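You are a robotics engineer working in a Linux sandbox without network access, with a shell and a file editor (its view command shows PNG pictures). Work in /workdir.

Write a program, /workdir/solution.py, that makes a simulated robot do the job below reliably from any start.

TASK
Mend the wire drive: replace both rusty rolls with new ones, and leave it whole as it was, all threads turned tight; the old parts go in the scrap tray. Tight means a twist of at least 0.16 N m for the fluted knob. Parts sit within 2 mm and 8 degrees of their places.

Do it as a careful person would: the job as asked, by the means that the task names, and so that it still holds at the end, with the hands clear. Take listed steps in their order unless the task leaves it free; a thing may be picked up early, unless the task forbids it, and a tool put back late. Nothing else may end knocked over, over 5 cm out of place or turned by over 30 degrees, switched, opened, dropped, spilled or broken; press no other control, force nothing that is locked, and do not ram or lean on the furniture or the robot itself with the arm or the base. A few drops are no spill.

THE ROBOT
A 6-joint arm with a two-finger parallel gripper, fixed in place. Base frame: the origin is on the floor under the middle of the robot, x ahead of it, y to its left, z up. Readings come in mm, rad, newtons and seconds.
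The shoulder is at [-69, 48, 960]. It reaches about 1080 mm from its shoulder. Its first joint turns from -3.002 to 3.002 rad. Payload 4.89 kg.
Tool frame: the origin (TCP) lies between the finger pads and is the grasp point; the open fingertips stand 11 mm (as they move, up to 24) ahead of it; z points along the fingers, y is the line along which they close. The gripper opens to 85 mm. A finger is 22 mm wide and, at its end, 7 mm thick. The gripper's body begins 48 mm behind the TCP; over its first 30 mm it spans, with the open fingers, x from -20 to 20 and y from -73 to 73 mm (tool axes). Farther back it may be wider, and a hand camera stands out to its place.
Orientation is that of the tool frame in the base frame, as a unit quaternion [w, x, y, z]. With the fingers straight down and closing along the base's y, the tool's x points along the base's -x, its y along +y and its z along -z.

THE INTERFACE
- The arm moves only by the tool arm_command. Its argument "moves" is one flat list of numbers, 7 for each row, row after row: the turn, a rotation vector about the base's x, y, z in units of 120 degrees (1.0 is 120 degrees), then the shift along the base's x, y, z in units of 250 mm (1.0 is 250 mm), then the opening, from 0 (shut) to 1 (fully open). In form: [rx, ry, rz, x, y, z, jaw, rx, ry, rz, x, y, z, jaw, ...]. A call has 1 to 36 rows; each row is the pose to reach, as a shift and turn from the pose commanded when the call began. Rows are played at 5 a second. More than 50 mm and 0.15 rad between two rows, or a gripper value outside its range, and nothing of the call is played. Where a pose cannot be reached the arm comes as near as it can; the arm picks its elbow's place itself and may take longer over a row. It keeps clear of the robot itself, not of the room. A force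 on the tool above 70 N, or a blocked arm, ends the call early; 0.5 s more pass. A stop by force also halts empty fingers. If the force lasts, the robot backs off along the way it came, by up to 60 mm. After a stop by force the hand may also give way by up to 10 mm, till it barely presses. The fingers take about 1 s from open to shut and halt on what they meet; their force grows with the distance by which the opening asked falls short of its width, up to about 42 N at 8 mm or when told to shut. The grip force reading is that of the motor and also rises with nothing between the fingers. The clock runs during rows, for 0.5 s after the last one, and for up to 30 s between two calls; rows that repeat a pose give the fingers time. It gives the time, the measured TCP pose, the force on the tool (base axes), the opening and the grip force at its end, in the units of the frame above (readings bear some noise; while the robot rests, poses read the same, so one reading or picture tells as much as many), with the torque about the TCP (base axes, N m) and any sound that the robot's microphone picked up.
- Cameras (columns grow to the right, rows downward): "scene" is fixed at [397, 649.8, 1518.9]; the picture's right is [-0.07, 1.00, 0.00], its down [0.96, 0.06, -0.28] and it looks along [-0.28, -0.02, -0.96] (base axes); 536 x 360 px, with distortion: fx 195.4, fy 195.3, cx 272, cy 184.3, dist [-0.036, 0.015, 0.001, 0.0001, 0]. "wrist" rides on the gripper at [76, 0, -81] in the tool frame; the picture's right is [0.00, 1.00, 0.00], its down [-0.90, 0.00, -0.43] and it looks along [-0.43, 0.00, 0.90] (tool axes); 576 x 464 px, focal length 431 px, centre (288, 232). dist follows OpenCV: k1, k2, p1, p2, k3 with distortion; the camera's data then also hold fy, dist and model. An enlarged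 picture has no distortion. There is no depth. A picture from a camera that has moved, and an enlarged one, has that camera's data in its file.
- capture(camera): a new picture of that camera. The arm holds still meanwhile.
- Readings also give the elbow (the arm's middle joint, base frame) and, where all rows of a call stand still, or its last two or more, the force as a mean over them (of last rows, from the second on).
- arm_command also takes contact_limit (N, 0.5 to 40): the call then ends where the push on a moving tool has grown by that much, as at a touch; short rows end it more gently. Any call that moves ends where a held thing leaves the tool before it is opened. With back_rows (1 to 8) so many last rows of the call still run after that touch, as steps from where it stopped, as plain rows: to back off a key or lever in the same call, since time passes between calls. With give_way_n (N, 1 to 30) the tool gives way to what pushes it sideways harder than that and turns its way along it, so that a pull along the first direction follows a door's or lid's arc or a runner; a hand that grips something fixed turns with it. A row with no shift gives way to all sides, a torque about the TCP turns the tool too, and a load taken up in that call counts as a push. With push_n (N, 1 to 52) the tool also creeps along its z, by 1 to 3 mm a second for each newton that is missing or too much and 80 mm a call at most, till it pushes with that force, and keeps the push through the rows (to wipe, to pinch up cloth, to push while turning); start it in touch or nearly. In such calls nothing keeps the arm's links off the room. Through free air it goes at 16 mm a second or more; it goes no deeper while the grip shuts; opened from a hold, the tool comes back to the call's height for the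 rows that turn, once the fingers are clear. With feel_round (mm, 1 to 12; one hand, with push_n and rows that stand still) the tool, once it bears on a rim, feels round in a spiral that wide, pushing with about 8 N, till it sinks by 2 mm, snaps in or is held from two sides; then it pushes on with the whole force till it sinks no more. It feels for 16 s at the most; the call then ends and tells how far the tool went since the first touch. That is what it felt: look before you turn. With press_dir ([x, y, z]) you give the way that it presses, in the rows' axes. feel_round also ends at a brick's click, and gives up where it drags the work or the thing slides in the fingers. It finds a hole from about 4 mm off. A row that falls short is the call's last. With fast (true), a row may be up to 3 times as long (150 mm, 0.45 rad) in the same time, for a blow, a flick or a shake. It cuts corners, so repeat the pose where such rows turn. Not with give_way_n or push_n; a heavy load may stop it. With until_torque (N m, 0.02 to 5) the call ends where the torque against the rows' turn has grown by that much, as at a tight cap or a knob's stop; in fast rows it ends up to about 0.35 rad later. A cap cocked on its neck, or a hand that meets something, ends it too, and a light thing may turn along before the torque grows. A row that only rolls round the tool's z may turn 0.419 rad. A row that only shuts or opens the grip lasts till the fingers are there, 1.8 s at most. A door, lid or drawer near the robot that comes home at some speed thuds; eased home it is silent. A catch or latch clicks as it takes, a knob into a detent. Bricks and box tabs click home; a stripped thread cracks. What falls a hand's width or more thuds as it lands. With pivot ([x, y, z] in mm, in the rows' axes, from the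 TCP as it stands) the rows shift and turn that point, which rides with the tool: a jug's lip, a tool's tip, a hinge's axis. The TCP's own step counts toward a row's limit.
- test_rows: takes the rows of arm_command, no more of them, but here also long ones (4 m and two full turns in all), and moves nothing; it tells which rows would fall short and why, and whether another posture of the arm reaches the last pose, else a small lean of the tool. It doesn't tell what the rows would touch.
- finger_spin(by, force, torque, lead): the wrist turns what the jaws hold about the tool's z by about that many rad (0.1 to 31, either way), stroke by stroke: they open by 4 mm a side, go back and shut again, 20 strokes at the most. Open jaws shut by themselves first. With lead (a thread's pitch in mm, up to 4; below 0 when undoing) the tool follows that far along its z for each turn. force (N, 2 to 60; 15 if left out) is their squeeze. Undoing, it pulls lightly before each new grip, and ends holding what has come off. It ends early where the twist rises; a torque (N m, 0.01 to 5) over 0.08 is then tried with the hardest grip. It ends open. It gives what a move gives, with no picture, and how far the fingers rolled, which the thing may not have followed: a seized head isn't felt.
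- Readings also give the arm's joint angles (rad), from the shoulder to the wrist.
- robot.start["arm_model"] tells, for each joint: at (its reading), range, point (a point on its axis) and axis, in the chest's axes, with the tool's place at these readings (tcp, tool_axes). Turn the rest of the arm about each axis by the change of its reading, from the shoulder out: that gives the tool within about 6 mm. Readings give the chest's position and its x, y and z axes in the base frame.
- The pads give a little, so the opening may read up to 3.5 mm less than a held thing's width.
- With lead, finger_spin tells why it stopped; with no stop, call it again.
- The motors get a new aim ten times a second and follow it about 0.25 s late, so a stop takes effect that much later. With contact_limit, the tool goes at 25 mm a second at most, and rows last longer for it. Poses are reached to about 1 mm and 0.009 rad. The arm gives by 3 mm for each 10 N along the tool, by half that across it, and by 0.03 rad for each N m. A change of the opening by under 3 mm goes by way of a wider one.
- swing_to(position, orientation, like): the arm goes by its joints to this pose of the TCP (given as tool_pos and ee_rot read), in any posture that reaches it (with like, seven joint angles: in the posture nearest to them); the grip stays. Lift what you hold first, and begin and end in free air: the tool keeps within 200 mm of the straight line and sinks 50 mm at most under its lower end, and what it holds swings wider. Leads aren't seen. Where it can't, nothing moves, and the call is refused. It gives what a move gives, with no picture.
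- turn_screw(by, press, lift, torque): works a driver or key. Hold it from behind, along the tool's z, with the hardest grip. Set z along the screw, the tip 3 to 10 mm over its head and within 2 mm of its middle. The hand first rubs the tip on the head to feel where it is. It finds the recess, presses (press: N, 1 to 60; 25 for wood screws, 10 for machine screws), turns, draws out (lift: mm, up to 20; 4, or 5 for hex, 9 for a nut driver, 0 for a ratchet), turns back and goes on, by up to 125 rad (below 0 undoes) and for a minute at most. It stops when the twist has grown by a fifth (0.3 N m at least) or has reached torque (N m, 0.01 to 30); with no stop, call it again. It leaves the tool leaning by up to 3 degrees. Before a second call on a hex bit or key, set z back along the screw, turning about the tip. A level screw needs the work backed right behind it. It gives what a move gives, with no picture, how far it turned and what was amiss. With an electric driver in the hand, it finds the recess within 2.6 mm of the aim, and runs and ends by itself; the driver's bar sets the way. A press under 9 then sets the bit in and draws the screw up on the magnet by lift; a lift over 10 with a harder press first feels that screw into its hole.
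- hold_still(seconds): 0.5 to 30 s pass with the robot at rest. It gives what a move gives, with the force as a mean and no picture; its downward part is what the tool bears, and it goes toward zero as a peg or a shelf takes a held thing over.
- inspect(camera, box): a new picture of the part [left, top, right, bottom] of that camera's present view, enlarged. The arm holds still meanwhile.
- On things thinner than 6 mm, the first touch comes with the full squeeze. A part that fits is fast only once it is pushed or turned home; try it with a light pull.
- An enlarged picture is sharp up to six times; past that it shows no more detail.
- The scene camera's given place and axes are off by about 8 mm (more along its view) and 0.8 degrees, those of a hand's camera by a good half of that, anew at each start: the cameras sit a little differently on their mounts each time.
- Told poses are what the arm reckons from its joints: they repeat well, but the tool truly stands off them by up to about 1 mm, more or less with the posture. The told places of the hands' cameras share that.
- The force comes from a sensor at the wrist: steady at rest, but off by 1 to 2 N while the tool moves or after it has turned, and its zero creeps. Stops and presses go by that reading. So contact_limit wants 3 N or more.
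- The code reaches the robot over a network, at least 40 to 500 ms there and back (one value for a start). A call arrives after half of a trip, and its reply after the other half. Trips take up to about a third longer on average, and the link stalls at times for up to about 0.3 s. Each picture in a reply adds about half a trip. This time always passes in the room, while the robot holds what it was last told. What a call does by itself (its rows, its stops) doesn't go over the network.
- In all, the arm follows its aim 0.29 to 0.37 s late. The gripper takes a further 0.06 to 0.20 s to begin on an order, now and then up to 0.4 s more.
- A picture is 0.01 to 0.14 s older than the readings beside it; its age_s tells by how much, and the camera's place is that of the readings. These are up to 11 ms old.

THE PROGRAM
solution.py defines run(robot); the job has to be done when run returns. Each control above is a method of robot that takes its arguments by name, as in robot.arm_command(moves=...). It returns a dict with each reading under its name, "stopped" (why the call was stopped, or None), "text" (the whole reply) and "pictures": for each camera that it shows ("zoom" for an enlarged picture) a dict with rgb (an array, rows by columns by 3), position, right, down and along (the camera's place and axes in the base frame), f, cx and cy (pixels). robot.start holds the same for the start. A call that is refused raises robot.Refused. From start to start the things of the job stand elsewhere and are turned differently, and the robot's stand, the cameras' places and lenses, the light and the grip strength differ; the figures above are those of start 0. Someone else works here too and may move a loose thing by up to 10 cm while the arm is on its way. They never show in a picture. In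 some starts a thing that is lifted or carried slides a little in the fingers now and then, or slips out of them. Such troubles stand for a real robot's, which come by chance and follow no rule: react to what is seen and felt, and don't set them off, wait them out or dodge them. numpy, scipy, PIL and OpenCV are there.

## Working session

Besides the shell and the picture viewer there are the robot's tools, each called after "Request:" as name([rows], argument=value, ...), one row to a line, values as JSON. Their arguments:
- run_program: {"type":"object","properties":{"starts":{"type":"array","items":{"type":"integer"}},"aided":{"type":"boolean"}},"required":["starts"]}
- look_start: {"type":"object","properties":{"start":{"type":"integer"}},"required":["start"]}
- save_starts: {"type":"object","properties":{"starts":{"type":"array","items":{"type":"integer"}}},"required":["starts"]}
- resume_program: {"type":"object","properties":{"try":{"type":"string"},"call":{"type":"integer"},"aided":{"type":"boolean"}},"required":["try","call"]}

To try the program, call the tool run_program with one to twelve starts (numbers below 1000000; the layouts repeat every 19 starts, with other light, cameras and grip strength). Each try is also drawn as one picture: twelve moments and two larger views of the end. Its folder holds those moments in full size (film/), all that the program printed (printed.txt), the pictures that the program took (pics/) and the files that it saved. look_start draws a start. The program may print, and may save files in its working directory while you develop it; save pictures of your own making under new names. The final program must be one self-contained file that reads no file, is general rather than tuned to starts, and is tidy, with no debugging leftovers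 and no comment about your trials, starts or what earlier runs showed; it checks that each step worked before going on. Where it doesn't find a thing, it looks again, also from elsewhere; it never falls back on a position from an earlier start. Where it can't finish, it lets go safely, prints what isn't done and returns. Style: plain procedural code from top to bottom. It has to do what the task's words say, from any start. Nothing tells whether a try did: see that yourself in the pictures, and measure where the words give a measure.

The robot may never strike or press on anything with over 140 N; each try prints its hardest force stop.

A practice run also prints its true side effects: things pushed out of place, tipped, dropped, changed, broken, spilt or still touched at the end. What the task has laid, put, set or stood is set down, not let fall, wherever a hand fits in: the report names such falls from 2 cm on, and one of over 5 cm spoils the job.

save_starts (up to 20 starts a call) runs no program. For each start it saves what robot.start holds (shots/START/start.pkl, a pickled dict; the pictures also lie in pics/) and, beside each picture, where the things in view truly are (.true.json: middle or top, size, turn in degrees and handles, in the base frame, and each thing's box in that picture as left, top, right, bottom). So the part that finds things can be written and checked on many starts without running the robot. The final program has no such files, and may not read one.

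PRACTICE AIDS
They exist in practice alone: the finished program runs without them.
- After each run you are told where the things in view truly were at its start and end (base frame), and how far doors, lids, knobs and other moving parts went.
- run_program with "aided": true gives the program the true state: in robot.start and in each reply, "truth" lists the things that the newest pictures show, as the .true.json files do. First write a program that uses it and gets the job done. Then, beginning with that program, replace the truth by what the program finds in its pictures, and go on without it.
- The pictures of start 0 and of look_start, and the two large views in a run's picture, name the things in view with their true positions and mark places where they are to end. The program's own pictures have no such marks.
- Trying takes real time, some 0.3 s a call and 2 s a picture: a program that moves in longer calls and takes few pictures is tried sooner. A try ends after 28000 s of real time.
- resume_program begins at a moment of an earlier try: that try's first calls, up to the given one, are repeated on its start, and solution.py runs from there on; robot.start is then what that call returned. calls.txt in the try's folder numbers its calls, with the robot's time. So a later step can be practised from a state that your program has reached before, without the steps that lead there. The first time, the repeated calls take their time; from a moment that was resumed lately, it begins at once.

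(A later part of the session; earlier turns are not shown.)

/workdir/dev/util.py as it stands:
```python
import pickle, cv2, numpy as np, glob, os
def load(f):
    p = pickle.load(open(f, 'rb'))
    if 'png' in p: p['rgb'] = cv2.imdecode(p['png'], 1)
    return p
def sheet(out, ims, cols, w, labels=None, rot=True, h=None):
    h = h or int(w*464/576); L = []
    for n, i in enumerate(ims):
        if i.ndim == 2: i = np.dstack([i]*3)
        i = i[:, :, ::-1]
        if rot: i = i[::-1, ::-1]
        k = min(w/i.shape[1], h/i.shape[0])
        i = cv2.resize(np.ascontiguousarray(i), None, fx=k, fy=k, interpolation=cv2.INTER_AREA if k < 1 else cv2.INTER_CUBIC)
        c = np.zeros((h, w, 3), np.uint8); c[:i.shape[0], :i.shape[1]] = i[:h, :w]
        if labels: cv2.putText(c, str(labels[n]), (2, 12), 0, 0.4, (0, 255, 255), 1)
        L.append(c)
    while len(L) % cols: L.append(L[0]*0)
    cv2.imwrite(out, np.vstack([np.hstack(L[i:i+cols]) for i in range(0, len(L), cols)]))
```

```bash
cd /workdir && sed -n 860,1160p solution.py
```

```text
            ground = wood if z <= BOARD_TOP else ndimage.binary_closing(wood | green, iterations=3)
            solid &= ~sample(picture, ground, grid + z * UP, 0, 0)
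        height[solid] = z
    points = (grid + height[..., None] * UP).reshape(-1, 3)
    local = (points - part.pose[0]) @ part.pose[1]
    own = (beside(points, body_of(part)) < 3) | ((beside(local, part.kind.body) < 3) & upright(part.pose[1]))
    return points[~own]


def block_top(pose, x0, x1, y0, y1, z):
    spans = [np.linspace(a, b, int((b - a) / 4) + 2) for a, b in ((x0, x1), (y0, y1))]
    return pose[0] + np.stack(np.meshgrid(*spans, [z]), -1).reshape(-1, 3) @ pose[1].T


def body_of(part):
    return part.pose[0] + part.kind.body @ part.pose[1].T


def beside(points, body):
    """How far each point lies outside the patch of bench that a body covers."""
    directions = circle(1, 0)[::3, :3].T
    return (points @ directions - (body @ directions).max(0)).max(-1)


def known_obstacles(part, rim_height=TRAY_RIM):
    """Points on top of the drive, the tray's rim and the other parts."""
    tops = [block_top(job.drive, *block) for block in DRIVE_BLOCKS]
    tops += [block_top(job.drive, -5, 5, y - 5, y + 5, STUD_TOP) for y in (-SHAFT_OFFSET, SHAFT_OFFSET)]
    tops += [block_top(job.tray, *rim, rim_height)
             for rim in ((-60, -58, -80, 80), (58, 60, -80, 80), (-60, 60, -80, -78), (-60, 60, 78, 80))]
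    for other in job.parts:
        if other is not part and not other.lost:
            body = body_of(other)
            grid = level_grid(at_height(body.mean(0), body[:, 2].max() + 8 * (other.kind is GUARD)), 72, 4.0)
            tops.append(grid[beside(grid, body) < 1])
    return np.vstack(tops)


def clearance(pos, rot, width, gap, points):
    """Least room between the points and the hand, as it comes along its z to this pose and shuts to the width."""
    x, y, z = ((points - pos) @ rot).T
    tip, side = tip_ahead(width), gap / 2
    room = 10.0
    for front, x0, x1, y0, y1 in ((tip + 0.7, -11, 11, width / 2, side + 8), (tip - 4, -11, 11, width / 2, side + 13),
                                  (tip - 15, -14, 14, width / 2, side + 20), (tip - 35, -19, 19, 0, side + 36),
                                  (tip - 55, -20, 20, 0, 73), (-78, -42, 42, 0, 60), (-60, 40, 105, 0, 25),
                                  (-140, -62, 62, 0, 75)):
        level = z < front
        if level.any():
            apart = np.max([x0 - x[level], x[level] - x1, y0 - np.abs(y[level]), np.abs(y[level]) - y1], 0)
            room = min(room, apart.min() - 0.02 * np.sum(apart < 0))
    return room


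def terrain(part):
    """Points on top of all known things, well over the light tray, and at a peg's height where it is not bare."""
    return np.vstack([known_obstacles(part, TRAY_RIM + 10), job.grid[::2, ::2][~job.bare[::2, ::2]] + PEG_TOP * UP])


def least_height(pos, rot, tops):
    """The lowest tool height at this place at which the hand and the part in it clear the points."""
    tops, body = tops[flat_distance(tops, pos) < 350], carried_body(rot)
    z = tops[beside(tops, pos + body) < 8, 2].max(initial=job.bench + BOARD_TOP) + 8 - body[:, 2].min()
    while clearance(at_height(pos, z - 4), rot, arm.width, arm.width, tops) < 5:
        z += 4
    return z


def carry(goal):
    """Take the held part to a tool pose, on and off the drive by its front, and no higher than the way demands."""
    corners = [(arm.pos, arm.rot), goal]
    if over_drive(arm.pos) != over_drive(goal[0]):
        pos, rot = corners[int(over_drive(goal[0]))]
        corners.insert(1, (on_drive(-110, *from_drive(pos)[1:]), rot))
    path = corners[:1] + [pose for leg in zip(corners, corners[1:]) for pose in steps_between(*leg, 12, 0.12)]
    tops = terrain(arm.held)
    need = ndimage.maximum_filter1d([arm.pos[2]] + [least_height(*pose, tops) for pose in path] + [goal[0][2]], 3)[1:-1]
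    heights = np.minimum(np.maximum.accumulate(need), np.maximum.accumulate(need[::-1])[::-1])
    path = [(at_height(pos, z), rot) for (pos, rot), z in zip(path, heights)]
    move(path[0], *path, path[-1], goal, step=14)


def grasp_at(kind, pose, rot, hold=None, higher=0.0):
    """The tool pose with this rotation that has the shut fingertips deep enough on the part."""
    width, height, _, _ = hold or kind.holds[0]
    return pose[0] + height * pose[1][:, 2] + (kind.depth - higher - tip_ahead(width)) * rot[:, 2], rot


def grasp_options(part):
    """The ways within reach to grip a part from above, as (cost, tool pose, width, opening), the best first."""
    kind, options = part.kind, []
    for hold in kind.holds:
        for heading, pitch in np.radians(list(product(*hold[2:]))):
            pos, rot = grasp_at(kind, part.pose, part.pose[1] @ hand(heading, pitch), hold)
            over = at_height(pos - APPROACH * rot[:, 2], job.bench + TRAVEL)
            if rot[2, 2] < -0.64 and reachable(pos, rot) and reachable(over, rot):
                cost = (7 * abs(pitch) + 0.3 * abs(posture(pos, rot)[1] - posture(pos, job.work)[1])
                        + 4 * sum(angle_between(rot, old) < 0.4 for old in part.tried)
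                        + 8 * abs(rot[2, 1]) * (not upright(part.pose[1])))
                highest = kind.depth + (kind.top - 5 + 4 * abs(np.sin(pitch)) if abs(np.cos(pitch)) > 0.75 else -2)
                options += [(cost + 0.6 * higher + 12 / spare, grasp_at(kind, part.pose, rot, hold, higher),
                             hold[0], hold[0] + spare)
                            for higher, spare in product((0, 1.5, 3, 4.5, 6.5), (14, 8, 5)) if higher < highest]
    return sorted(options, key=lambda option: option[0])


def plan_grasp(part):
    """The grasp (tool pose, width and opening) that has room and holds the part best."""
    centre, tall = part.pose[0], known_obstacles(part)
    tall = tall[(flat_distance(tall, centre) > 12) & (flat_distance(tall, centre) < 200)]
    points, above = np.vstack([tall, part.near]), tall[tall[:, 2] > body_of(part)[:, 2].max() + 6]
    best, best_score = None, -np.inf
    for cost, (pos, rot), width, gap in grasp_options(part):
        if 5 - cost <= best_score:
            break
        room = min(clearance(pos, rot, width, gap, points),
                   beside(above, body_of(part) - APPROACH * rot[:, 2]).min(initial=99) + 2)
        score = min(room, 5) + 2 * min(room - 1, 0) - cost
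        if score > best_score:
            best, best_score = (pos, rot, width, gap), score
    if best is None:
        raise Stuck(f"the {part.kind.name} lies out of reach")
    return best


def free_spots(part):
    """Bare places on the bench in front of the drive where the part can wait, the best first."""
    guard = part.kind is GUARD
    room = ndimage.distance_transform_edt(job.bare) * 4.0
    for other in job.parts:
        if other is not part and not other.seated:
            room = np.minimum(room, beside(job.grid, body_of(other)) - 20 * (other.kind is GUARD))
    wanted = on_drive(-180, -180) if guard else on_drive(-210 if part.kind is KNOB else -140, 40 * part.side)
    cost = flat_distance(job.grid, wanted)
    cost += 20 * np.maximum((95 if guard else 65) - room, 0)
    return job.grid.reshape(-1, 3)[np.argsort(cost, axis=None)[:3000:10]]


# ---------------------------------------------------------------- picking up and setting down

def feel_top(kind, origin):
    """Touch the top of a part that should have its origin here; gives how much higher it stands."""
    touch = origin + (kind.top + tip_ahead(kind.probe)) * UP
    above = at_height(touch, max(touch[2] + 10, job.bench + STUD_TOP + 2 * kind.top + tip_ahead(kind.probe) + 3))
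    if flat_distance(arm.pos, above) > 20:
        travel((above, job.work))
    move((at_height(arm.pos, max(arm.pos[2], above[2])), arm.rot))
    move((above, hand(heading_and_lean(arm.rot)[0])), gap=kind.probe, step=15)
    creep(touch - 5 * UP, slow=10)
    higher = tool_pose()[0][2] - touch[2]
    move((above, arm.rot))
    return higher


def look_in_hand():
    """Measure how the held part sits in the fingers; gives its pose, or None if it cannot be made out."""
    kind, expected = arm.held.kind, carried_pose()
    picture = snap() if kind is GUARD else snap(expected[0], kind.width / 2 + 12)
    rot = tool_pose()[1]
    best, best_share = None, 0.4
    for slide in (0, 4, -4, 8, -8):
        guess = expected[0] + slide * rot[:, 0], expected[1]
        pose, share = fit(kind, [guess], [picture], [4, 1, 1.5, 0.005, 0.1, 0.005], (3, 2, 1.2, 1), axes=rot)
        if share > best_share + 0.03:
            best, best_share = pose, share
        if best_share > 0.75:
            break
    if best:
        note_in_hand(arm.held, best)
    return best


def take_from_drive(part):
    """Grip a part that sits on the drive and draw it straight up. A rusty roll shows just where its shaft is."""
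    kind = part.kind
    pos, rot = grasp_at(kind, part.pose, job.work)
    travel((pos + APPROACH * UP, rot), kind.width + 12)
    if creep(pos, slow=0):
        set_gap(0)
    if arm.gap or not gripped(kind.width):
        part.seated, part.lost = False, True
        raise Mishap(f"the {kind.name} was not gripped on the drive")
    note_in_hand(part, part.pose)
    seen = look_in_hand()
    if kind is RUSTY and seen and flat_distance(seen[0], part.home[0]) < 2.5:
        for other in job.parts:
            if other.side == part.side:
                other.home = at_height(seen[0], other.home[0][2]), other.home[1]
    draw_off(part)


def draw_off(part):
    part.seated = False
    clear = job.bench + STUD_TOP + (6 if part.kind is GUARD else 3)
    if not creep(arm.pos + (clear - (carried_pose()[0][2] - part.kind.foot)) * UP, limit=20, slow=0):
        release().lost = True
        raise Mishap(f"the {part.kind.name} does not come off")


def last_look(part):
    """From just above a part: its pose, a little better known, or None if it is no longer there."""
    kind = part.kind
    picture = snap() if kind is GUARD else snap(part.pose[0], kind.width / 2 + 15)
    if not upright(part.pose[1]):
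        body = body_of(part)
        share = np.nanmean(sample(picture, kind.mask(picture).astype(float), 0.8 * body + 0.2 * body.mean(0)))
        return part.pose if share > 0.3 else None
    pose, share = fit(kind, [part.pose], [picture], [4, 4, 0, 0, 0, 0], (3, 2, 1.2))
    return pose if share > 0.45 and flat_distance(pose[0], part.pose[0]) < 3 else None


def take_from_bench(part):
    """Pick up a loose part."""
    if part.lost or part.near is None:
        locate(part)
    pos, rot, width, gap = plan_grasp(part)
    part.tried.append(rot)
    part.doubted.append(part.pose[0])
    travel((pos - APPROACH * rot[:, 2], rot), gap)
    part.lost = True
    pose = last_look(part)
    if not pose:
        raise Mishap(f"the {part.kind.name} is no longer where it was")
    pos = pos + pose[0] - part.pose[0]
    if creep(pos, limit=4, slow=0) or np.linalg.norm(arm.pos - pos) < 2:
        set_gap(0)
    if arm.gap or not gripped(width):
        set_gap(gap)
        move((arm.pos - APPROACH * rot[:, 2], rot))
        raise Mishap(f"the {part.kind.name} was not gripped")
    note_in_hand(part, (pose[0] + rot[:, 1] * (rot[:, 1] @ (tool_pose()[0] - pose[0])), pose[1]))
    part.lost, part.tried, part.doubted = False, [], []
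    lift_clear(part)


def lift_clear(part):
    """Lift the held part a little, and draw it out from under whatever overhangs it."""
    lifted, tops = arm.pos - 16 * arm.rot[:, 2], known_obstacles(part)
    body = lifted + carried_body(arm.rot)
    tops = tops[(tops[:, 2] > body_of(part)[:, 2].max() + 6) & (beside(tops, body) < 3)]
    shift = np.zeros(3)
    if len(tops) and part.pose[0][2] < job.bench + PLATE_TOP / 2:
        away = unit(at_height(body.mean(0) - tops.mean(0), 0))
        shift = away * ((tops @ away).max() - (body @ away).min() + 4)
    move((lifted, arm.rot), (lifted + shift, arm.rot), step=8)


def pick(part):
    """Get a part into the hand. One that was lost near its shaft is first felt for there."""
    if part.lost and part.kind is not GUARD and flat_distance(part.pose[0], part.home[0]) < 50:
        if abs(feel_top(part.kind, resting_pose(part)[0])) < 2:
            part.pose, part.seated, part.lost = resting_pose(part), True, False
    if part.seated:
        take_from_drive(part)
    else:
        take_from_bench(part)
    if not upright(-arm.in_hand[1]):
        turn_over(part)
        raise Mishap(f"the {part.kind.name} had toppled")


def resting_pose(part):
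    """Where a part comes to rest when it is put on the drive; a knob still has its thread before it."""
    return part.home[0] + (THREAD_LENGTH if part.kind is KNOB else 0) * UP, part.home[1]


def tool_for(target, rot):
    """The tool pose, turned about like rot, that holds the carried part upright at the target."""
    rot = turn(-lean_of(rot @ arm.in_hand[1][:, 2])) @ rot
    return target - rot @ arm.in_hand[0], rot


def release():
    part = let_go_of()
    set_gap(arm.width + 9)
    return part


def set_down(pose, start):
    """Lower the tool from start mm over this pose till its load bears; gives how far over the pose that was."""
    pos, rot = pose
    move((pos + start * UP, rot), step=25)
    creep(pos - 5 * UP, limit=4, slow=10)
    return tool_pose()[0][2] - pos[2]


def lay_on_bench(part, spot, pose):
    if set_down(pose, 20) > 9:
        job.bare &= flat_distance(job.grid, spot) > 20
        raise Mishap(f"the {part.kind.name} met something over the bench")
    release()


def park(part):
    """Stand the held part on a bare place of the bench."""
    spot = next((spot for spot in free_spots(part) if reachable(spot + 25 * UP, job.work)), None)
    if spot is None:
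        raise Stuck("there is no room on the bench")
    target = spot + part.kind.foot * UP
    carry(tool_for(target + 20 * UP, job.work))
    look_in_hand()
```

```bash
cd /workdir && sed -n 1160,1430p solution.py
```

```text
    look_in_hand()
    lay_on_bench(part, spot, tool_for(target, job.work))
    part.pose, part.near = (at_height(part.pose[0], target[2]), part.pose[1]), level_grid(spot, 45, 3.0).reshape(-1, 3)


def turn_over(part):
    """Set a toppled part down with the hand leaning far back, which turns it a quarter of the way round."""
    tops = terrain(part)
    for pitch, spot, swing in product((-1.15, -1.0, -0.85), free_spots(part), (0, 0.4, -0.4, 0.8, -0.8)):
        rot = hand(outward_heading(spot) + swing, pitch)
        body = carried_body(rot)
        pos = at_height(spot - body.mean(0), job.bench - body[:, 2].min())
        if reachable(pos, rot) and clearance(pos - 8 * UP, rot, arm.width, arm.width + 9, tops) > 9:
            carry((pos + 20 * UP, rot))
            lay_on_bench(part, spot, (pos, rot))
            part.lost = True
            return
    raise Stuck(f"there is no room to turn the {part.kind.name} over")


def in_tray(point):
    x, y, z = (point - job.tray[0]) @ job.tray[1]
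    return abs(x) < 48 and abs(y) < 68 and z < TRAY_RIM


def find_tray():
    """Look for the tray from over its last place, then from higher up and from round about."""
    for x, y, z in ((10, 0, 160), (30, 0, 290), (30, 110, 290), (30, -110, 290), (-80, 0, 290), (80, 0, 290)):
        pose = job.tray[0] + job.tray[1] @ [x, y, z], job.tray[1] @ FINGERS_DOWN
        if reachable(*pose):
            travel(pose)
            tray = see_tray(snap())
            if tray:
                job.tray = tray
                return
    raise Stuck("the scrap tray was not found")


def scrap(roll):
    """Lay a rusty roll in the tray, beside the other one, and see that the tray is round it."""
    find_tray()
    if roll.lost and not over_drive(roll.pose[0]):
        locate(roll)
    if arm.held or not in_tray(roll.pose[0]):
        if not arm.held:
            pick(roll)
        target = job.tray[0] + job.tray[1] @ [22 * roll.side, 14 * roll.side, TRAY_FLOOR + RUSTY.foot]
        rot = job.tray[1] @ FINGERS_DOWN
        carry(tool_for(target + (TRAY_RIM + 6) * UP, rot))
        if set_down(tool_for(target, rot), TRAY_RIM + 6) > 20:
            raise Mishap("the rusty roll met the tray's rim")
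        release()
        find_tray()
    if not in_tray(roll.pose[0]):
        roll.lost = True
        raise Mishap("the rusty roll is not in the tray")


# ---------------------------------------------------------------- work on the drive

def over_shaft(knob, higher):
    """The tool pose, rolled as it is, for gripping a knob that stands this much higher than when it is tight."""
    pose = on_drive(0, knob.side * SHAFT_OFFSET, KNOB.seat + higher), LEVEL
    return grasp_at(KNOB, pose, hand(heading_and_lean(arm.rot)[0]))


def unscrew(knob):
    """Undo a knob stroke by stroke till a light pull lifts it."""
    higher, rise = knob.pose[0][2] - knob.home[0][2], PITCH * arm.roll_limit / np.pi
    pos = over_shaft(knob, higher)[0]
    travel((pos + APPROACH * UP, job.work), KNOB.width + 10)
    if not creep(pos, slow=0):
        raise Mishap("the fingers do not fit round the knob")
    for _ in range(12):
        roll_to(arm.roll_limit)
        set_gap(0)
        if not gripped(KNOB.width):
            raise Mishap("the knob was not gripped")
        roll_to(-arm.roll_limit, rise)
        higher = min(higher + rise, THREAD_LENGTH)
        knob.pose = knob.home[0] + higher * UP, LEVEL
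        before = tool_pose()[0]
        play([(arm.pos + pull * UP, arm.rot, 0) for pull in (1.5, 3, 3)])
        if tool_pose()[0][2] - before[2] > 1.8:
            note_in_hand(knob, (tool_pose()[0] - (tip_ahead(KNOB.width) - KNOB.depth) * UP, LEVEL))
            draw_off(knob)
            return
        play([(*over_shaft(knob, higher), gap) for gap in (0, KNOB.width + 9)])
    raise Stuck("the knob does not come off")


def put_on(part):
    """Lower the held part on to its place on the drive, feeling round for it if it catches, and let go."""
    kind, target = part.kind, resting_pose(part)[0]
    start = job.bench + STUD_TOP + (12 if kind is GUARD else 8) + kind.foot - target[2]
    enough = {GUARD.name: 0.5, KNOB.name: 2.5}.get(kind.name, 1.8)
    carry(tool_for(target + start * UP, job.work))
    for _ in range(2):
        look_in_hand()
        pos, rot = tool_for(target, job.work)
        arm.snapped = False
        if set_down((pos, rot), start) > enough and not arm.snapped:
            play([(arm.pos, arm.rot, arm.gap)] * 2, push_n=10, feel_round=4, press_dir=[0, 0, -1])
        if arm.snapped or tool_pose()[0][2] - pos[2] < enough:
            release()
            part.pose, part.seated = resting_pose(part), True
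            return
        creep(at_height(arm.pos, pos[2] + start + 3), limit=20, slow=0)
    park(part)
    raise Mishap(f"the {kind.name} does not go on")


def seat(part):
    """Put a roll, a collar or the guard on, and feel that it is all the way down."""
    put_on(part)
    if abs(feel_top(part.kind, part.home[0])) > 1.5:
        part.seated, part.lost = False, True
        raise Mishap(f"the {part.kind.name} does not sit at its height")


def run_down(knob):
    """Spin the knob down with a grip so light that the fingers slide once it is home, then tighten it."""
    drop = PITCH * arm.roll_limit / np.pi
    move(over_shaft(knob, THREAD_LENGTH), step=3)
    drift = torque_drift()
    for stroke in range(1, 13):
        roll_to(-arm.roll_limit)
        set_gap(KNOB.width - 1.9)
        play([(arm.pos - (1.6 if stroke < 3 else 0.8) * UP, arm.rot, arm.gap)])
        stopped = not roll_to(arm.roll_limit, until_torque=0.14 + 2 * arm.roll_limit * max(drift, 0))
        loaded = arm.reading["torque"][2]
        set_gap(KNOB.width + 9)
        home = stopped or loaded - arm.reading["torque"][2] > 0.07 or stroke > 7
        move(over_shaft(knob, max(THREAD_LENGTH - stroke * drop, drop)))
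        if home and tighten(drift):
            return True
    return False


def torque_drift():
    """How much the torque reading of the empty hand changes for each rad of the last joint."""
    roll_to(1.0)
    before = twist()
    roll_to(-1.0)
    return (before - twist()) / 2


def tighten(drift):
    """Turn on in small steps with the full grip. True if the twist, against that of the open hand, was enough twice."""
    roll_to(-1.0)
    zero, felt = twist(), [0.0]
    set_gap(0)
    for step in range(30):
        play([(arm.pos, turn(-0.07 * UP) @ arm.rot, 0)])
        zero += 0.07 * drift
        felt.append(arm.reading["torque"][2] - zero)
        if sorted(felt)[-2] > TIGHT or (step > 4 and max(felt) < 0.07):
            break
    set_gap(KNOB.width + 9)
    zero_shift = twist() - zero
    return sorted(felt)[-2] - zero_shift > 0.75 * TIGHT


def screw_on(knob):
    """Put a knob on its stud, turn it tight and feel that it has gone all the way down."""
    put_on(knob)
    tight = run_down(knob)
    higher = feel_top(KNOB, knob.home[0])
    knob.pose = knob.home[0] + higher * UP, LEVEL
    if tight and abs(higher) < 1.5:
        return
    if -1.5 < higher < THREAD_LENGTH + 2:
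        unscrew(knob)
    else:
        knob.seated, knob.lost = False, True
    raise Mishap("the knob did not turn tight")


def close_guard(guard):
    """Put the guard back and see that it sits as it did."""
    seat(guard)
    travel((guard.home[0] + 62 * UP, job.work), FULL_GAP)
    pose, share = fit(GUARD, [guard.home], [snap()], [4, 4, 0, 0.05, 0.05, 0.05], (3, 2, 1.2))
    if share < 0.7 or flat_distance(pose[0], guard.home[0]) > 1.8 or angle_between(pose[1], guard.home[1]) > 0.05:
        guard.seated, guard.lost = False, True
        raise Mishap("the guard sits askew")


# ---------------------------------------------------------------- the job

def persist(step, *arguments):
    """Do a step, and again after a mishap."""
    for _ in range(12):
        try:
            return step(*arguments)
        except Mishap as mishap:
            print(f"Trying again: {mishap}.")
            if not arm.held:
                back_off()
    raise Stuck("too many tries failed")


def back_off():
    """Free the fingers and raise the hand."""
    if arm.gap < arm.reading["finger_gap"] + 1:
        set_gap(min(arm.reading["finger_gap"] + 8, FULL_GAP))
    move((at_height(arm.pos, max(arm.pos[2], job.bench + TRAVEL + 20)), arm.rot), step=20)


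def bring(part, put):
    if not arm.held:
        pick(part)
    put(part)


def take_knob_off(knob):
    if knob.seated and not arm.held:
        unscrew(knob)
    bring(knob, park)


def add_part(kind, side, pose=None):
    """Book a part with its home on the drive; without a pose of its own it sits there."""
    home = on_drive(0, side * SHAFT_OFFSET, kind.seat), job.drive[1]
    job.parts.append(SimpleNamespace(kind=kind, side=side, home=home, pose=pose or home, seated=pose is None,
                                     lost=False, near=None, tried=[], doubted=[]))
    return job.parts[-1]


def list_steps(new_rolls):
    guard = add_part(GUARD, 0)
    knobs, collars, rusty = ([add_part(kind, side) for side in (-1, 1)] for kind in (KNOB, COLLAR, RUSTY))
    rolls = [add_part(ROLL, side, pose) for side, pose in zip((-1, 1), new_rolls)]
    return ([("take the guard off", bring, guard, park)]
            + [("take a knob off", take_knob_off, knob) for knob in knobs]
            + [("take a collar off", bring, collar, park) for collar in collars]
            + [("scrap a rusty roll", scrap, roll) for roll in rusty]
            + [("fit a new roll", bring, roll, seat) for roll in rolls]
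            + [("put a collar back", bring, collar, seat) for collar in collars]
            + [("screw a knob tight", bring, knob, screw_on) for knob in knobs]
            + [("put the guard back", bring, guard, close_guard)])


def leave_safely():
    """Set down what the hand still holds and lift the hand clear."""
    try:
        if arm.held:
            persist(park, arm.held)
        back_off()
    except (Mishap, Stuck, arm.robot.Refused) as trouble:
        print(f"The hand could not be cleared: {trouble}.")


def run(robot):
    set_up_arm(robot)
    steps = [("the whole job",)]
    try:
        persist(measure_drive)
        steps = list_steps(persist(survey_bench))
        while steps:
            persist(*steps[0][1:])
            steps.pop(0)
        move((arm.pos + 80 * UP, arm.rot))
        print("Done: both rolls are new, the knobs are tight and the guard is back on.")
    except (Mishap, Stuck, robot.Refused) as trouble:
        print(f"Stopped, since {trouble}. Not done: {', '.join(step[0] for step in steps)}.")
        leave_safely()
```

Request:
run_program(starts=[200,201,202,203,204,205,206,207,208,209,210,211])

```text
start 200: the program ran to its end; ended at 897 s after 429 calls; force stops 0; side effects: none; picture: runs/027_start200/film.png
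truly, at the start (base frame, mm): new roll middle [525.0, 559.0, 759.0], turned -54.0 degrees; new roll middle [432.0, 671.0, 746.0], turned 160.0 degrees; roll guard middle [535.0, 420.0, 824.0], turned -90.0 degrees; roll scrap top [540.0, 190.0, 744.0], turned -90.0 degrees
truly, at the end (base frame, mm): brass collar middle [535.0, 453.0, 814.0], turned -90.0 degrees; new roll middle [535.0, 452.0, 804.0], turned 165.0 degrees; fluted knob middle [535.0, 452.0, 826.0], turned -92.0 degrees; roll guard middle [535.0, 420.0, 824.0], turned -90.0 degrees; rusty roll middle [565.0, 205.0, 750.0], turned -174.0 degrees; rusty roll middle [520.0, 178.0, 750.0], turned 180.0 degrees; roll scrap top [540.0, 190.0, 744.0], turned -90.0 degrees; scrap tray middle [540.0, 190.0, 757.0], turned -90.0 degrees; green roll board middle [611.0, 650.0, 752.0], turned -78.0 degrees; leaflet middle [915.0, 325.0, 873.0], turned -90.0 degrees
Done: both rolls are new, the knobs are tight and the guard is back on.

start 201: the program ran to its end; ended at 926 s after 422 calls; force stops 0; side effects: none; picture: runs/027_start201/film.png
truly, at the start (base frame, mm): new roll middle [428.0, 488.0, 746.0], turned -46.0 degrees; new roll middle [471.0, 629.0, 746.0], turned 10.0 degrees; brass collar middle [535.0, 338.0, 814.0], turned -90.0 degrees; roll guard middle [535.0, 370.0, 824.0], turned -90.0 degrees; rusty roll middle [535.0, 338.0, 804.0], turned -90.0 degrees; roll scrap top [540.0, 140.0, 744.0], turned -90.0 degrees; scrap tray middle [540.0, 140.0, 757.0], turned -90.0 degrees
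truly, at the end (base frame, mm): brass collar middle [535.0, 402.0, 814.0], turned -91.0 degrees; new roll middle [535.0, 402.0, 804.0], turned -79.0 degrees; fluted knob middle [535.0, 402.0, 826.0], turned -80.0 degrees; roll guard middle [535.0, 370.0, 824.0], turned -90.0 degrees; rusty roll middle [564.0, 153.0, 750.0], turned -180.0 degrees; rusty roll middle [520.0, 126.0, 750.0], turned 180.0 degrees; roll scrap top [540.0, 140.0, 744.0], turned -90.0 degrees; scrap tray middle [540.0, 140.0, 757.0], turned -90.0 degrees; green roll board middle [602.0, 615.0, 752.0], turned -92.0 degrees; leaflet middle [870.0, 443.0, 873.0], turned -95.0 degrees
Done: both rolls are new, the knobs are tight and the guard is back on.

start 202: the program ran to its end; ended at 959 s after 445 calls; force stops 0; side effects: none; picture: runs/027_start202/film.png
truly, at the start (base frame, mm): new roll middle [251.0, 592.0, 746.0], turned 31.0 degrees; new roll middle [69.0, 750.0, 746.0], turned 11.0 degrees; roll guard middle [329.0, 640.0, 824.0], turned -45.0 degrees; roll scrap top [495.0, 481.0, 744.0], turned -45.0 degrees; scrap tray middle [495.0, 481.0, 757.0], turned -45.0 degrees
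truly, at the end (base frame, mm): brass collar middle [306.0, 662.0, 814.0], turned -46.0 degrees; new roll middle [306.0, 663.0, 804.0], turned 55.0 degrees; fluted knob middle [306.0, 663.0, 826.0], turned -25.0 degrees; roll guard middle [329.0, 640.0, 824.0], turned -45.0 degrees; rusty roll middle [502.0, 507.0, 750.0], turned -135.0 degrees; rusty roll middle [490.0, 456.0, 750.0], turned -134.0 degrees; roll scrap top [495.0, 481.0, 744.0], turned -45.0 degrees; scrap tray middle [495.0, 481.0, 757.0], turned -45.0 degrees; green roll board middle [199.0, 848.0, 752.0], turned -45.0 degrees; leaflet middle [632.0, 786.0, 873.0], turned -50.0 degrees
Trying again: the new roll left the fingers.
Trying again: the guard left the fingers.
Done: both rolls are new, the knobs are tight and the guard is back on.

start 203: the program ran to its end; ended at 990 s after 447 calls; force stops 0; side effects: none; picture: runs/027_start203/film.png
truly, at the start (base frame, mm): new roll middle [636.0, -8.0, 746.0], turned 38.0 degrees; new roll middle [830.0, 2.0, 758.0], turned 8.0 degrees; roll guard middle [735.0, -230.0, 824.0], turned -90.0 degrees; rusty roll middle [735.0, -198.0, 804.0], turned -90.0 degrees; roll scrap top [740.0, -460.0, 744.0], turned -90.0 degrees; green roll board middle [798.0, 53.0, 752.0], turned -90.0 degrees
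truly, at the end (base frame, mm): new roll middle [735.0, -262.0, 804.0], turned -3.0 degrees; brass collar middle [735.0, -198.0, 814.0], turned -91.0 degrees; new roll middle [735.0, -198.0, 804.0], turned 76.0 degrees; brass collar middle [735.0, -261.0, 814.0], turned -179.0 degrees; fluted knob middle [735.0, -198.0, 826.0], turned 98.0 degrees; fluted knob middle [735.0, -262.0, 826.0], turned 154.0 degrees; roll guard middle [735.0, -230.0, 824.0], turned -90.0 degrees; rusty roll middle [764.0, -446.0, 750.0], turned 0.0 degrees; rusty roll middle [720.0, -473.0, 750.0], turned 6.0 degrees; roll scrap top [740.0, -460.0, 744.0], turned -90.0 degrees; scrap tray middle [740.0, -460.0, 757.0], turned -90.0 degrees; leaflet middle [1068.0, -235.0, 873.0], turned -86.0 degrees; green roll board middle [798.0, 53.0, 752.0], turned -90.0 degrees
Trying again: the collar is no longer where it was.
Trying again: the knob left the fingers.
Done: both rolls are new, the knobs are tight and the guard is back on.

start 204: the program ran to its end; ended at 937 s after 423 calls; force stops 0; side effects: none; picture: runs/027_start204/film.png
truly, at the start (base frame, mm): new roll middle [481.0, 518.0, 753.0], turned 131.0 degrees; new roll middle [496.0, 582.0, 753.0], turned -112.0 degrees; roll guard middle [535.0, 320.0, 824.0], turned -90.0 degrees; roll scrap top [540.0, 90.0, 744.0], turned -90.0 degrees
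truly, at the end (base frame, mm): new roll middle [535.0, 352.0, 804.0], turned 62.0 degrees; brass collar middle [535.0, 352.0, 814.0], turned -91.0 degrees; fluted knob middle [535.0, 352.0, 826.0], turned -83.0 degrees; roll guard middle [535.0, 320.0, 824.0], turned -90.0 degrees; green roll board middle [611.0, 529.0, 752.0], turned -103.0 degrees; scrap tray middle [540.0, 90.0, 757.0], turned -90.0 degrees; leaflet middle [905.0, 308.0, 873.0], turned -91.0 degrees
Done: both rolls are new, the knobs are tight and the guard is back on.

start 205: the program ran to its end; ended at 856 s after 422 calls; force stops 0; side effects: none; picture: runs/027_start205/film.png
truly, at the start (base frame, mm): new roll middle [536.0, 760.0, 746.0], turned -165.0 degrees; new roll middle [570.0, 642.0, 746.0], turned -2.0 degrees; roll guard middle [635.0, 470.0, 824.0], turned -90.0 degrees; roll scrap top [640.0, 240.0, 744.0], turned -90.0 degrees; scrap tray middle [640.0, 240.0, 757.0], turned -90.0 degrees
truly, at the end (base frame, mm): new roll middle [635.0, 502.0, 804.0], turned -155.0 degrees; brass collar middle [635.0, 502.0, 814.0], turned -90.0 degrees; fluted knob middle [635.0, 502.0, 826.0], turned -80.0 degrees; roll guard middle [635.0, 470.0, 824.0], turned -90.0 degrees; rusty roll middle [663.0, 255.0, 750.0], turned -180.0 degrees; rusty roll middle [618.0, 226.0, 750.0], turned 180.0 degrees; roll scrap top [640.0, 240.0, 744.0], turned -90.0 degrees; scrap tray middle [640.0, 240.0, 757.0], turned -90.0 degrees; leaflet middle [958.0, 492.0, 873.0], turned -85.0 degrees; green roll board middle [709.0, 724.0, 752.0], turned -95.0 degrees
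Done: both rolls are new, the knobs are tight and the guard is back on.

start 206: the program ran to its end; ended at 901 s after 457 calls; force stops 0; side effects: none; picture: runs/027_start206/film.png
truly, at the start (base frame, mm): new roll middle [624.0, 663.0, 758.0], turned -130.0 degrees; new roll middle [483.0, 515.0, 746.0], turned 48.0 degrees; roll guard middle [585.0, 370.0, 824.0], turned -90.0 degrees; roll scrap top [590.0, 140.0, 744.0], turned -90.0 degrees; scrap tray middle [590.0, 140.0, 757.0], turned -90.0 degrees
truly, at the end (base frame, mm): new roll middle [585.0, 402.0, 804.0], turned -89.0 degrees; brass collar middle [585.0, 402.0, 814.0], turned -98.0 degrees; fluted knob middle [585.0, 402.0, 826.0], turned -84.0 degrees; roll guard middle [585.0, 370.0, 824.0], turned -90.0 degrees; rusty roll middle [613.0, 153.0, 750.0], turned -180.0 degrees; rusty roll middle [569.0, 125.0, 750.0], turned -180.0 degrees; roll scrap top [590.0, 140.0, 744.0], turned -90.0 degrees; scrap tray middle [590.0, 140.0, 757.0], turned -90.0 degrees; green roll board middle [660.0, 586.0, 752.0], turned -92.0 degrees; leaflet middle [897.0, 360.0, 873.0], turned -89.0 degrees
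Trying again: the collar left the fingers.
Trying again: the collar is no longer where it was.
Trying again: the knob left the fingers.
Done: both rolls are new, the knobs are tight and the guard is back on.

start 207: the program ran to its end; ended at 806 s after 420 calls; force stops 0; side effects: none; picture: runs/027_start207/film.png
truly, at the start (base frame, mm): new roll middle [499.0, 720.0, 758.0], turned 108.0 degrees; new roll middle [555.0, 635.0, 758.0], turned -17.0 degrees; roll guard middle [535.0, 420.0, 824.0], turned -90.0 degrees; rusty roll middle [535.0, 388.0, 804.0], turned -90.0 degrees; roll scrap top [540.0, 190.0, 744.0], turned -90.0 degrees; scrap tray middle [540.0, 190.0, 757.0], turned -90.0 degrees
truly, at the end (base frame, mm): new roll middle [535.0, 452.0, 804.0], turned 118.0 degrees; brass collar middle [535.0, 452.0, 814.0], turned -91.0 degrees; fluted knob middle [535.0, 452.0, 826.0], turned -88.0 degrees; roll guard middle [535.0, 420.0, 824.0], turned -90.0 degrees; rusty roll middle [564.0, 203.0, 750.0], turned 180.0 degrees; rusty roll middle [520.0, 176.0, 750.0], turned -180.0 degrees; roll scrap top [540.0, 190.0, 744.0], turned -90.0 degrees; scrap tray middle [540.0, 190.0, 757.0], turned -90.0 degrees; green roll board middle [580.0, 652.0, 752.0], turned -102.0 degrees; leaflet middle [905.0, 314.0, 873.0], turned -90.0 degrees
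Done: both rolls are new, the knobs are tight and the guard is back on.

start 208: the program ran to its end; ended at 884 s after 439 calls; force stops 0; side effects: none; picture: runs/027_start208/film.png
truly, at the start (base frame, mm): new roll middle [537.0, 509.0, 753.0], turned -153.0 degrees; new roll middle [445.0, 669.0, 746.0], turned -56.0 degrees; roll guard middle [535.0, 370.0, 824.0], turned -90.0 degrees; roll scrap top [540.0, 140.0, 744.0], turned -90.0 degrees; scrap tray middle [540.0, 140.0, 757.0], turned -90.0 degrees
truly, at the end (base frame, mm): brass collar middle [535.0, 402.0, 814.0], turned -91.0 degrees; new roll middle [535.0, 402.0, 804.0], turned -56.0 degrees; fluted knob middle [535.0, 402.0, 826.0], turned -87.0 degrees; roll guard middle [535.0, 370.0, 824.0], turned -90.0 degrees; rusty roll middle [563.0, 154.0, 750.0], turned 180.0 degrees; rusty roll middle [519.0, 126.0, 750.0], turned 180.0 degrees; roll scrap top [540.0, 140.0, 744.0], turned -90.0 degrees; scrap tray middle [540.0, 140.0, 757.0], turned -90.0 degrees; green roll board middle [625.0, 635.0, 752.0], turned -89.0 degrees; leaflet middle [882.0, 308.0, 873.0], turned -85.0 degrees
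Trying again: the knob left the fingers.
Trying again: the knob is no longer where it was.
Done: both rolls are new, the knobs are tight and the guard is back on.

start 209: the program ran to its end; ended at 924 s after 412 calls; force stops 0; side effects: none; picture: runs/027_start209/film.png
truly, at the start (base frame, mm): new roll middle [673.0, 777.0, 758.0], turned 176.0 degrees; new roll middle [718.0, 619.0, 753.0], turned 156.0 degrees; roll guard middle [635.0, 470.0, 824.0], turned -90.0 degrees; roll scrap top [640.0, 240.0, 744.0], turned -90.0 degrees
truly, at the end (base frame, mm): brass collar middle [635.0, 502.0, 814.0], turned -91.0 degrees; new roll middle [635.0, 502.0, 804.0], turned -16.0 degrees; fluted knob middle [635.0, 502.0, 826.0], turned -86.0 degrees; roll guard middle [635.0, 470.0, 824.0], turned -90.0 degrees; rusty roll middle [664.0, 256.0, 750.0], turned -179.0 degrees; rusty roll middle [620.0, 228.0, 750.0], turned -180.0 degrees; roll scrap top [640.0, 240.0, 744.0], turned -90.0 degrees; scrap tray middle [640.0, 240.0, 757.0], turned -90.0 degrees; leaflet middle [963.0, 534.0, 873.0], turned -84.0 degrees; green roll board middle [706.0, 744.0, 752.0], turned -96.0 degrees
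Done: both rolls are new, the knobs are tight and the guard is back on.

start 210: the program ran to its end; ended at 928 s after 422 calls; force stops 0; side effects: none; picture: runs/027_start210/film.png
truly, at the start (base frame, mm): new roll middle [498.0, 535.0, 754.0], turned -155.0 degrees; new roll middle [482.0, 740.0, 758.0], turned 87.0 degrees; roll guard middle [535.0, 420.0, 824.0], turned -90.0 degrees; rusty roll middle [535.0, 388.0, 804.0], turned -90.0 degrees; roll scrap top [540.0, 190.0, 744.0], turned -90.0 degrees; scrap tray middle [540.0, 190.0, 757.0], turned -90.0 degrees
truly, at the end (base frame, mm): brass collar middle [535.0, 452.0, 814.0], turned -91.0 degrees; new roll middle [535.0, 452.0, 804.0], turned 106.0 degrees; fluted knob middle [535.0, 452.0, 826.0], turned -90.0 degrees; roll guard middle [535.0, 420.0, 824.0], turned -91.0 degrees; rusty roll middle [564.0, 204.0, 750.0], turned 180.0 degrees; rusty roll middle [520.0, 177.0, 750.0], turned -180.0 degrees; roll scrap top [540.0, 190.0, 744.0], turned -90.0 degrees; scrap tray middle [540.0, 190.0, 757.0], turned -90.0 degrees; leaflet middle [843.0, 343.0, 873.0], turned -73.0 degrees; green roll board middle [517.0, 681.0, 752.0], turned -61.0 degrees
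Done: both rolls are new, the knobs are tight and the guard is back on.

start 211: the program ran to its end; ended at 858 s after 413 calls; force stops 0; side effects: none; picture: runs/027_start211/film.png
truly, at the start (base frame, mm): new roll middle [641.0, 608.0, 758.0], turned 167.0 degrees; new roll middle [564.0, 627.0, 758.0], turned 141.0 degrees; roll guard middle [585.0, 320.0, 824.0], turned -90.0 degrees; roll scrap top [590.0, 90.0, 744.0], turned -90.0 degrees; scrap tray middle [590.0, 90.0, 757.0], turned -90.0 degrees
truly, at the end (base frame, mm): brass collar middle [585.0, 352.0, 814.0], turned -91.0 degrees; new roll middle [585.0, 352.0, 804.0], turned -169.0 degrees; fluted knob middle [585.0, 352.0, 826.0], turned -84.0 degrees; roll guard middle [585.0, 320.0, 824.0], turned -90.0 degrees; rusty roll middle [613.0, 104.0, 750.0], turned 180.0 degrees; rusty roll middle [569.0, 76.0, 750.0], turned -180.0 degrees; roll scrap top [590.0, 90.0, 744.0], turned -90.0 degrees; scrap tray middle [590.0, 90.0, 757.0], turned -90.0 degrees; green roll board middle [656.0, 541.0, 752.0], turned -84.0 degrees; leaflet middle [934.0, 348.0, 873.0], turned -84.0 degrees
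Done: both rolls are new, the knobs are tight and the guard is back on.
```

View /workdir/runs/027_start204/film.png

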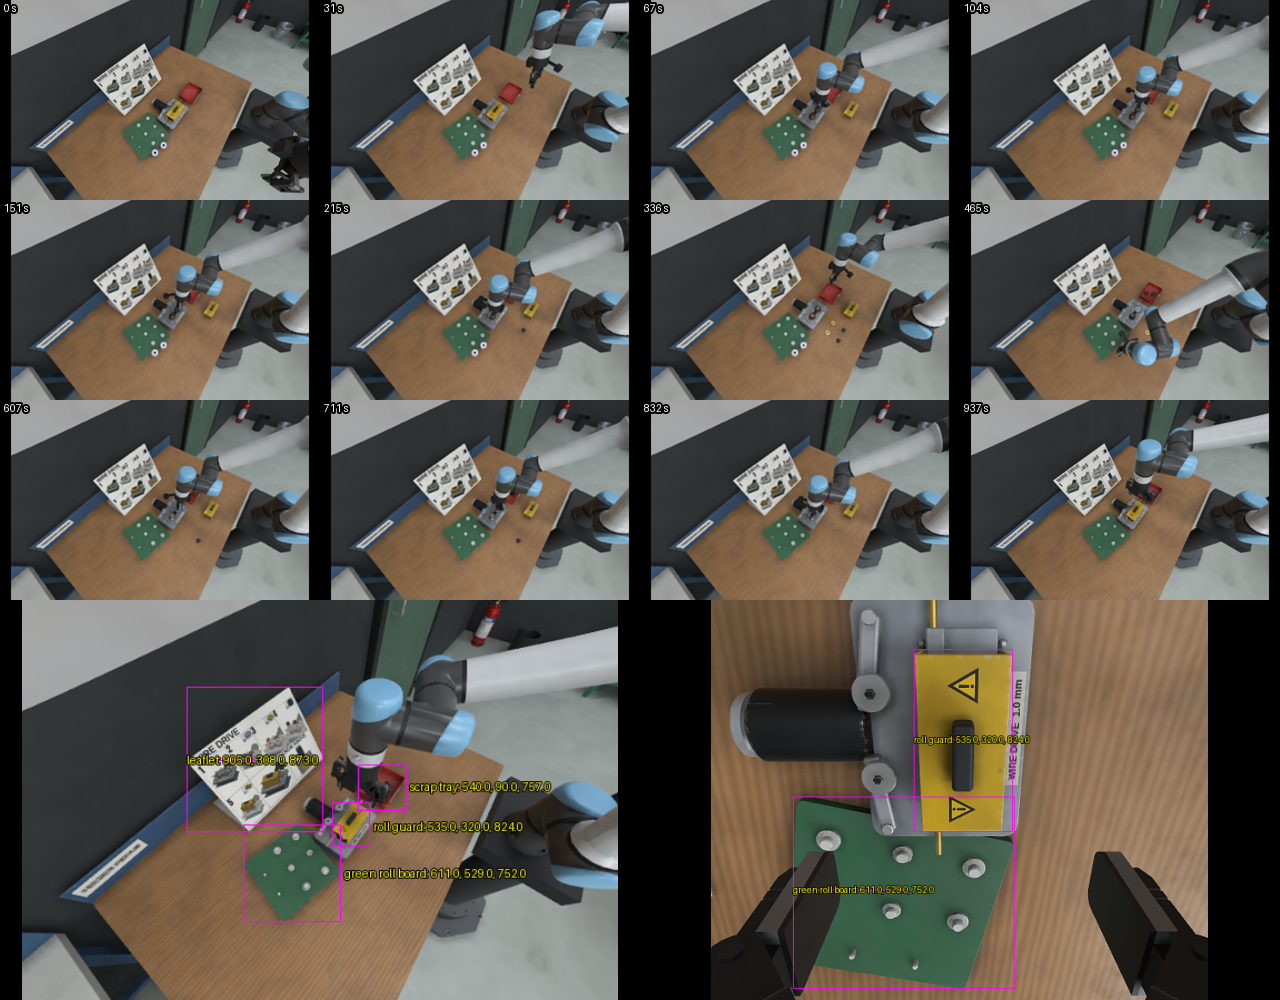

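```bash
cd /workdir; ls runs/027_start204 runs/027_start204/film; ls runs/027_start204/pics | tail -8; tail -30 runs/027_start204/calls.txt | cut -c1-260; cat dev/tile.py; cat dev/x_drop.py
```

```text
runs/027_start204:
calls.txt
film
film.png
pics
printed.txt
solution.py

runs/027_start204/film:
00_0s.png
01_31s.png
02_67s.png
03_104s.png
04_151s.png
05_215s.png
06_336s.png
07_465s.png
08_607s.png
09_711s.png
10_832s.png
11_937s.png
377_zoom.json
377_zoom.png
461_wrist.json
461_wrist.png
467_wrist.json
467_wrist.png
478_wrist.json
478_wrist.png
394 885.2 s arm_command
395 886.4 s arm_command
396 887.5 s arm_command
397 888.7 s arm_command
398 890.2 s arm_command
399 891.5 s hold_still
400 892.7 s hold_still
401 894.0 s arm_command
402 895.8 s arm_command
403 898.2 s arm_command
404 899.5 s arm_command
405 902.9 s arm_command
406 903.2 s capture
407 905.5 s arm_command
408 907.4 s arm_command
409 909.2 s arm_command
410 917.4 s arm_command
411 918.7 s arm_command
412 919.0 s capture
413 920.5 s arm_command
414 924.7 s arm_command
415 926.0 s arm_command
416 927.5 s arm_command
417 928.9 s arm_command
418 930.2 s arm_command
419 932.3 s arm_command
420 933.7 s arm_command
421 935.0 s arm_command
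422 935.2 s capture
423 936.9 s arm_command
import sys; sys.path.insert(0,'/workdir/dev')
from util import *
fs=sys.argv[5:]
sheet(sys.argv[1],[load(f)['rgb'] if f.endswith('.pkl') else cv2.imread(f)[:,:,::-1] for f in fs],int(sys.argv[2]),int(sys.argv[3]),[f.replace('runs/','')[:-4] for f in fs],int(sys.argv[4]))


# ---- development: let go of carried parts on purpose, to exercise the recovery
import traceback as _tb2
_send, _rng, _drops = send, None, {}
SEED, RATE = 3, 0.3
def send(rows, **options):
    global _rng
    if _rng is None:
        _rng = np.random.default_rng(int(abs(sum(arm.robot.start['tool_pos'])) * 10) + SEED)
    names = [f.name for f in _tb2.extract_stack()]
    if arm.held and len(rows) > 4 and ('carry' in names or 'draw_off' in names) and _drops.get(id(arm.held), 0) < 2:
        if _rng.random() < RATE * (0.3 if 'draw_off' in names else 1):
            _drops[id(arm.held)] = _drops.get(id(arm.held), 0) + 1
            k = int(_rng.integers(1, len(rows) - 1))
            _send(rows[:k] + [(p, r, arm.width + 5) for p, r, _ in rows[k:k + 3]], **options)
            arm.gap = 0
            print('.drop', arm.held.kind.name, ((carried_pose()[0] - job.drive[0]) @ job.drive[1]).round(0))
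            _send([(arm.pos, arm.rot, 0)] * 2)
            return False
    return _send(rows, **options)
```

```bash
cd /workdir && cat > dev/ends.py <<'P'
import sys,glob,cv2,numpy as np
run=sys.argv[1]; rows=[]
for d in sorted(glob.glob(f'runs/{run}_start*')):
    tray=None
    for f in sorted(glob.glob(d+'/pics/*wrist.png')):
        im=cv2.imread(f); b,g,r=cv2.split(im.astype(np.float32))
        red=((r-g-1.5*abs(g-b))/(r+g+b+30)>0.15)
        if red[60:400,120:460].mean()>0.25: tray=im
    end=cv2.imread(sorted(glob.glob(d+'/film/*.png'))[-1])
    h,w=end.shape[:2]
    e=cv2.resize(end[int(h*.12):int(h*.92),int(w*.15):int(w*.85)],(290,220),interpolation=cv2.INTER_AREA)
    t=cv2.resize(tray[20:444,96:480],(200,220),interpolation=cv2.INTER_AREA) if tray is not None else np.zeros((220,200,3),np.uint8)
    c=np.hstack([e,t]); cv2.putText(c,d.split('start')[1],(4,18),0,0.6,(0,255,255),2); rows.append(c)
while len(rows)%3: rows.append(np.zeros_like(rows[0]))
cv2.imwrite(f'dev/ends_{run}.png',np.vstack([np.hstack(rows[i:i+3]) for i in range(0,len(rows),3)]))
P
python3 dev/ends.py 027; ls runs/027_start204/pics | wc -l
```

```text
86
```

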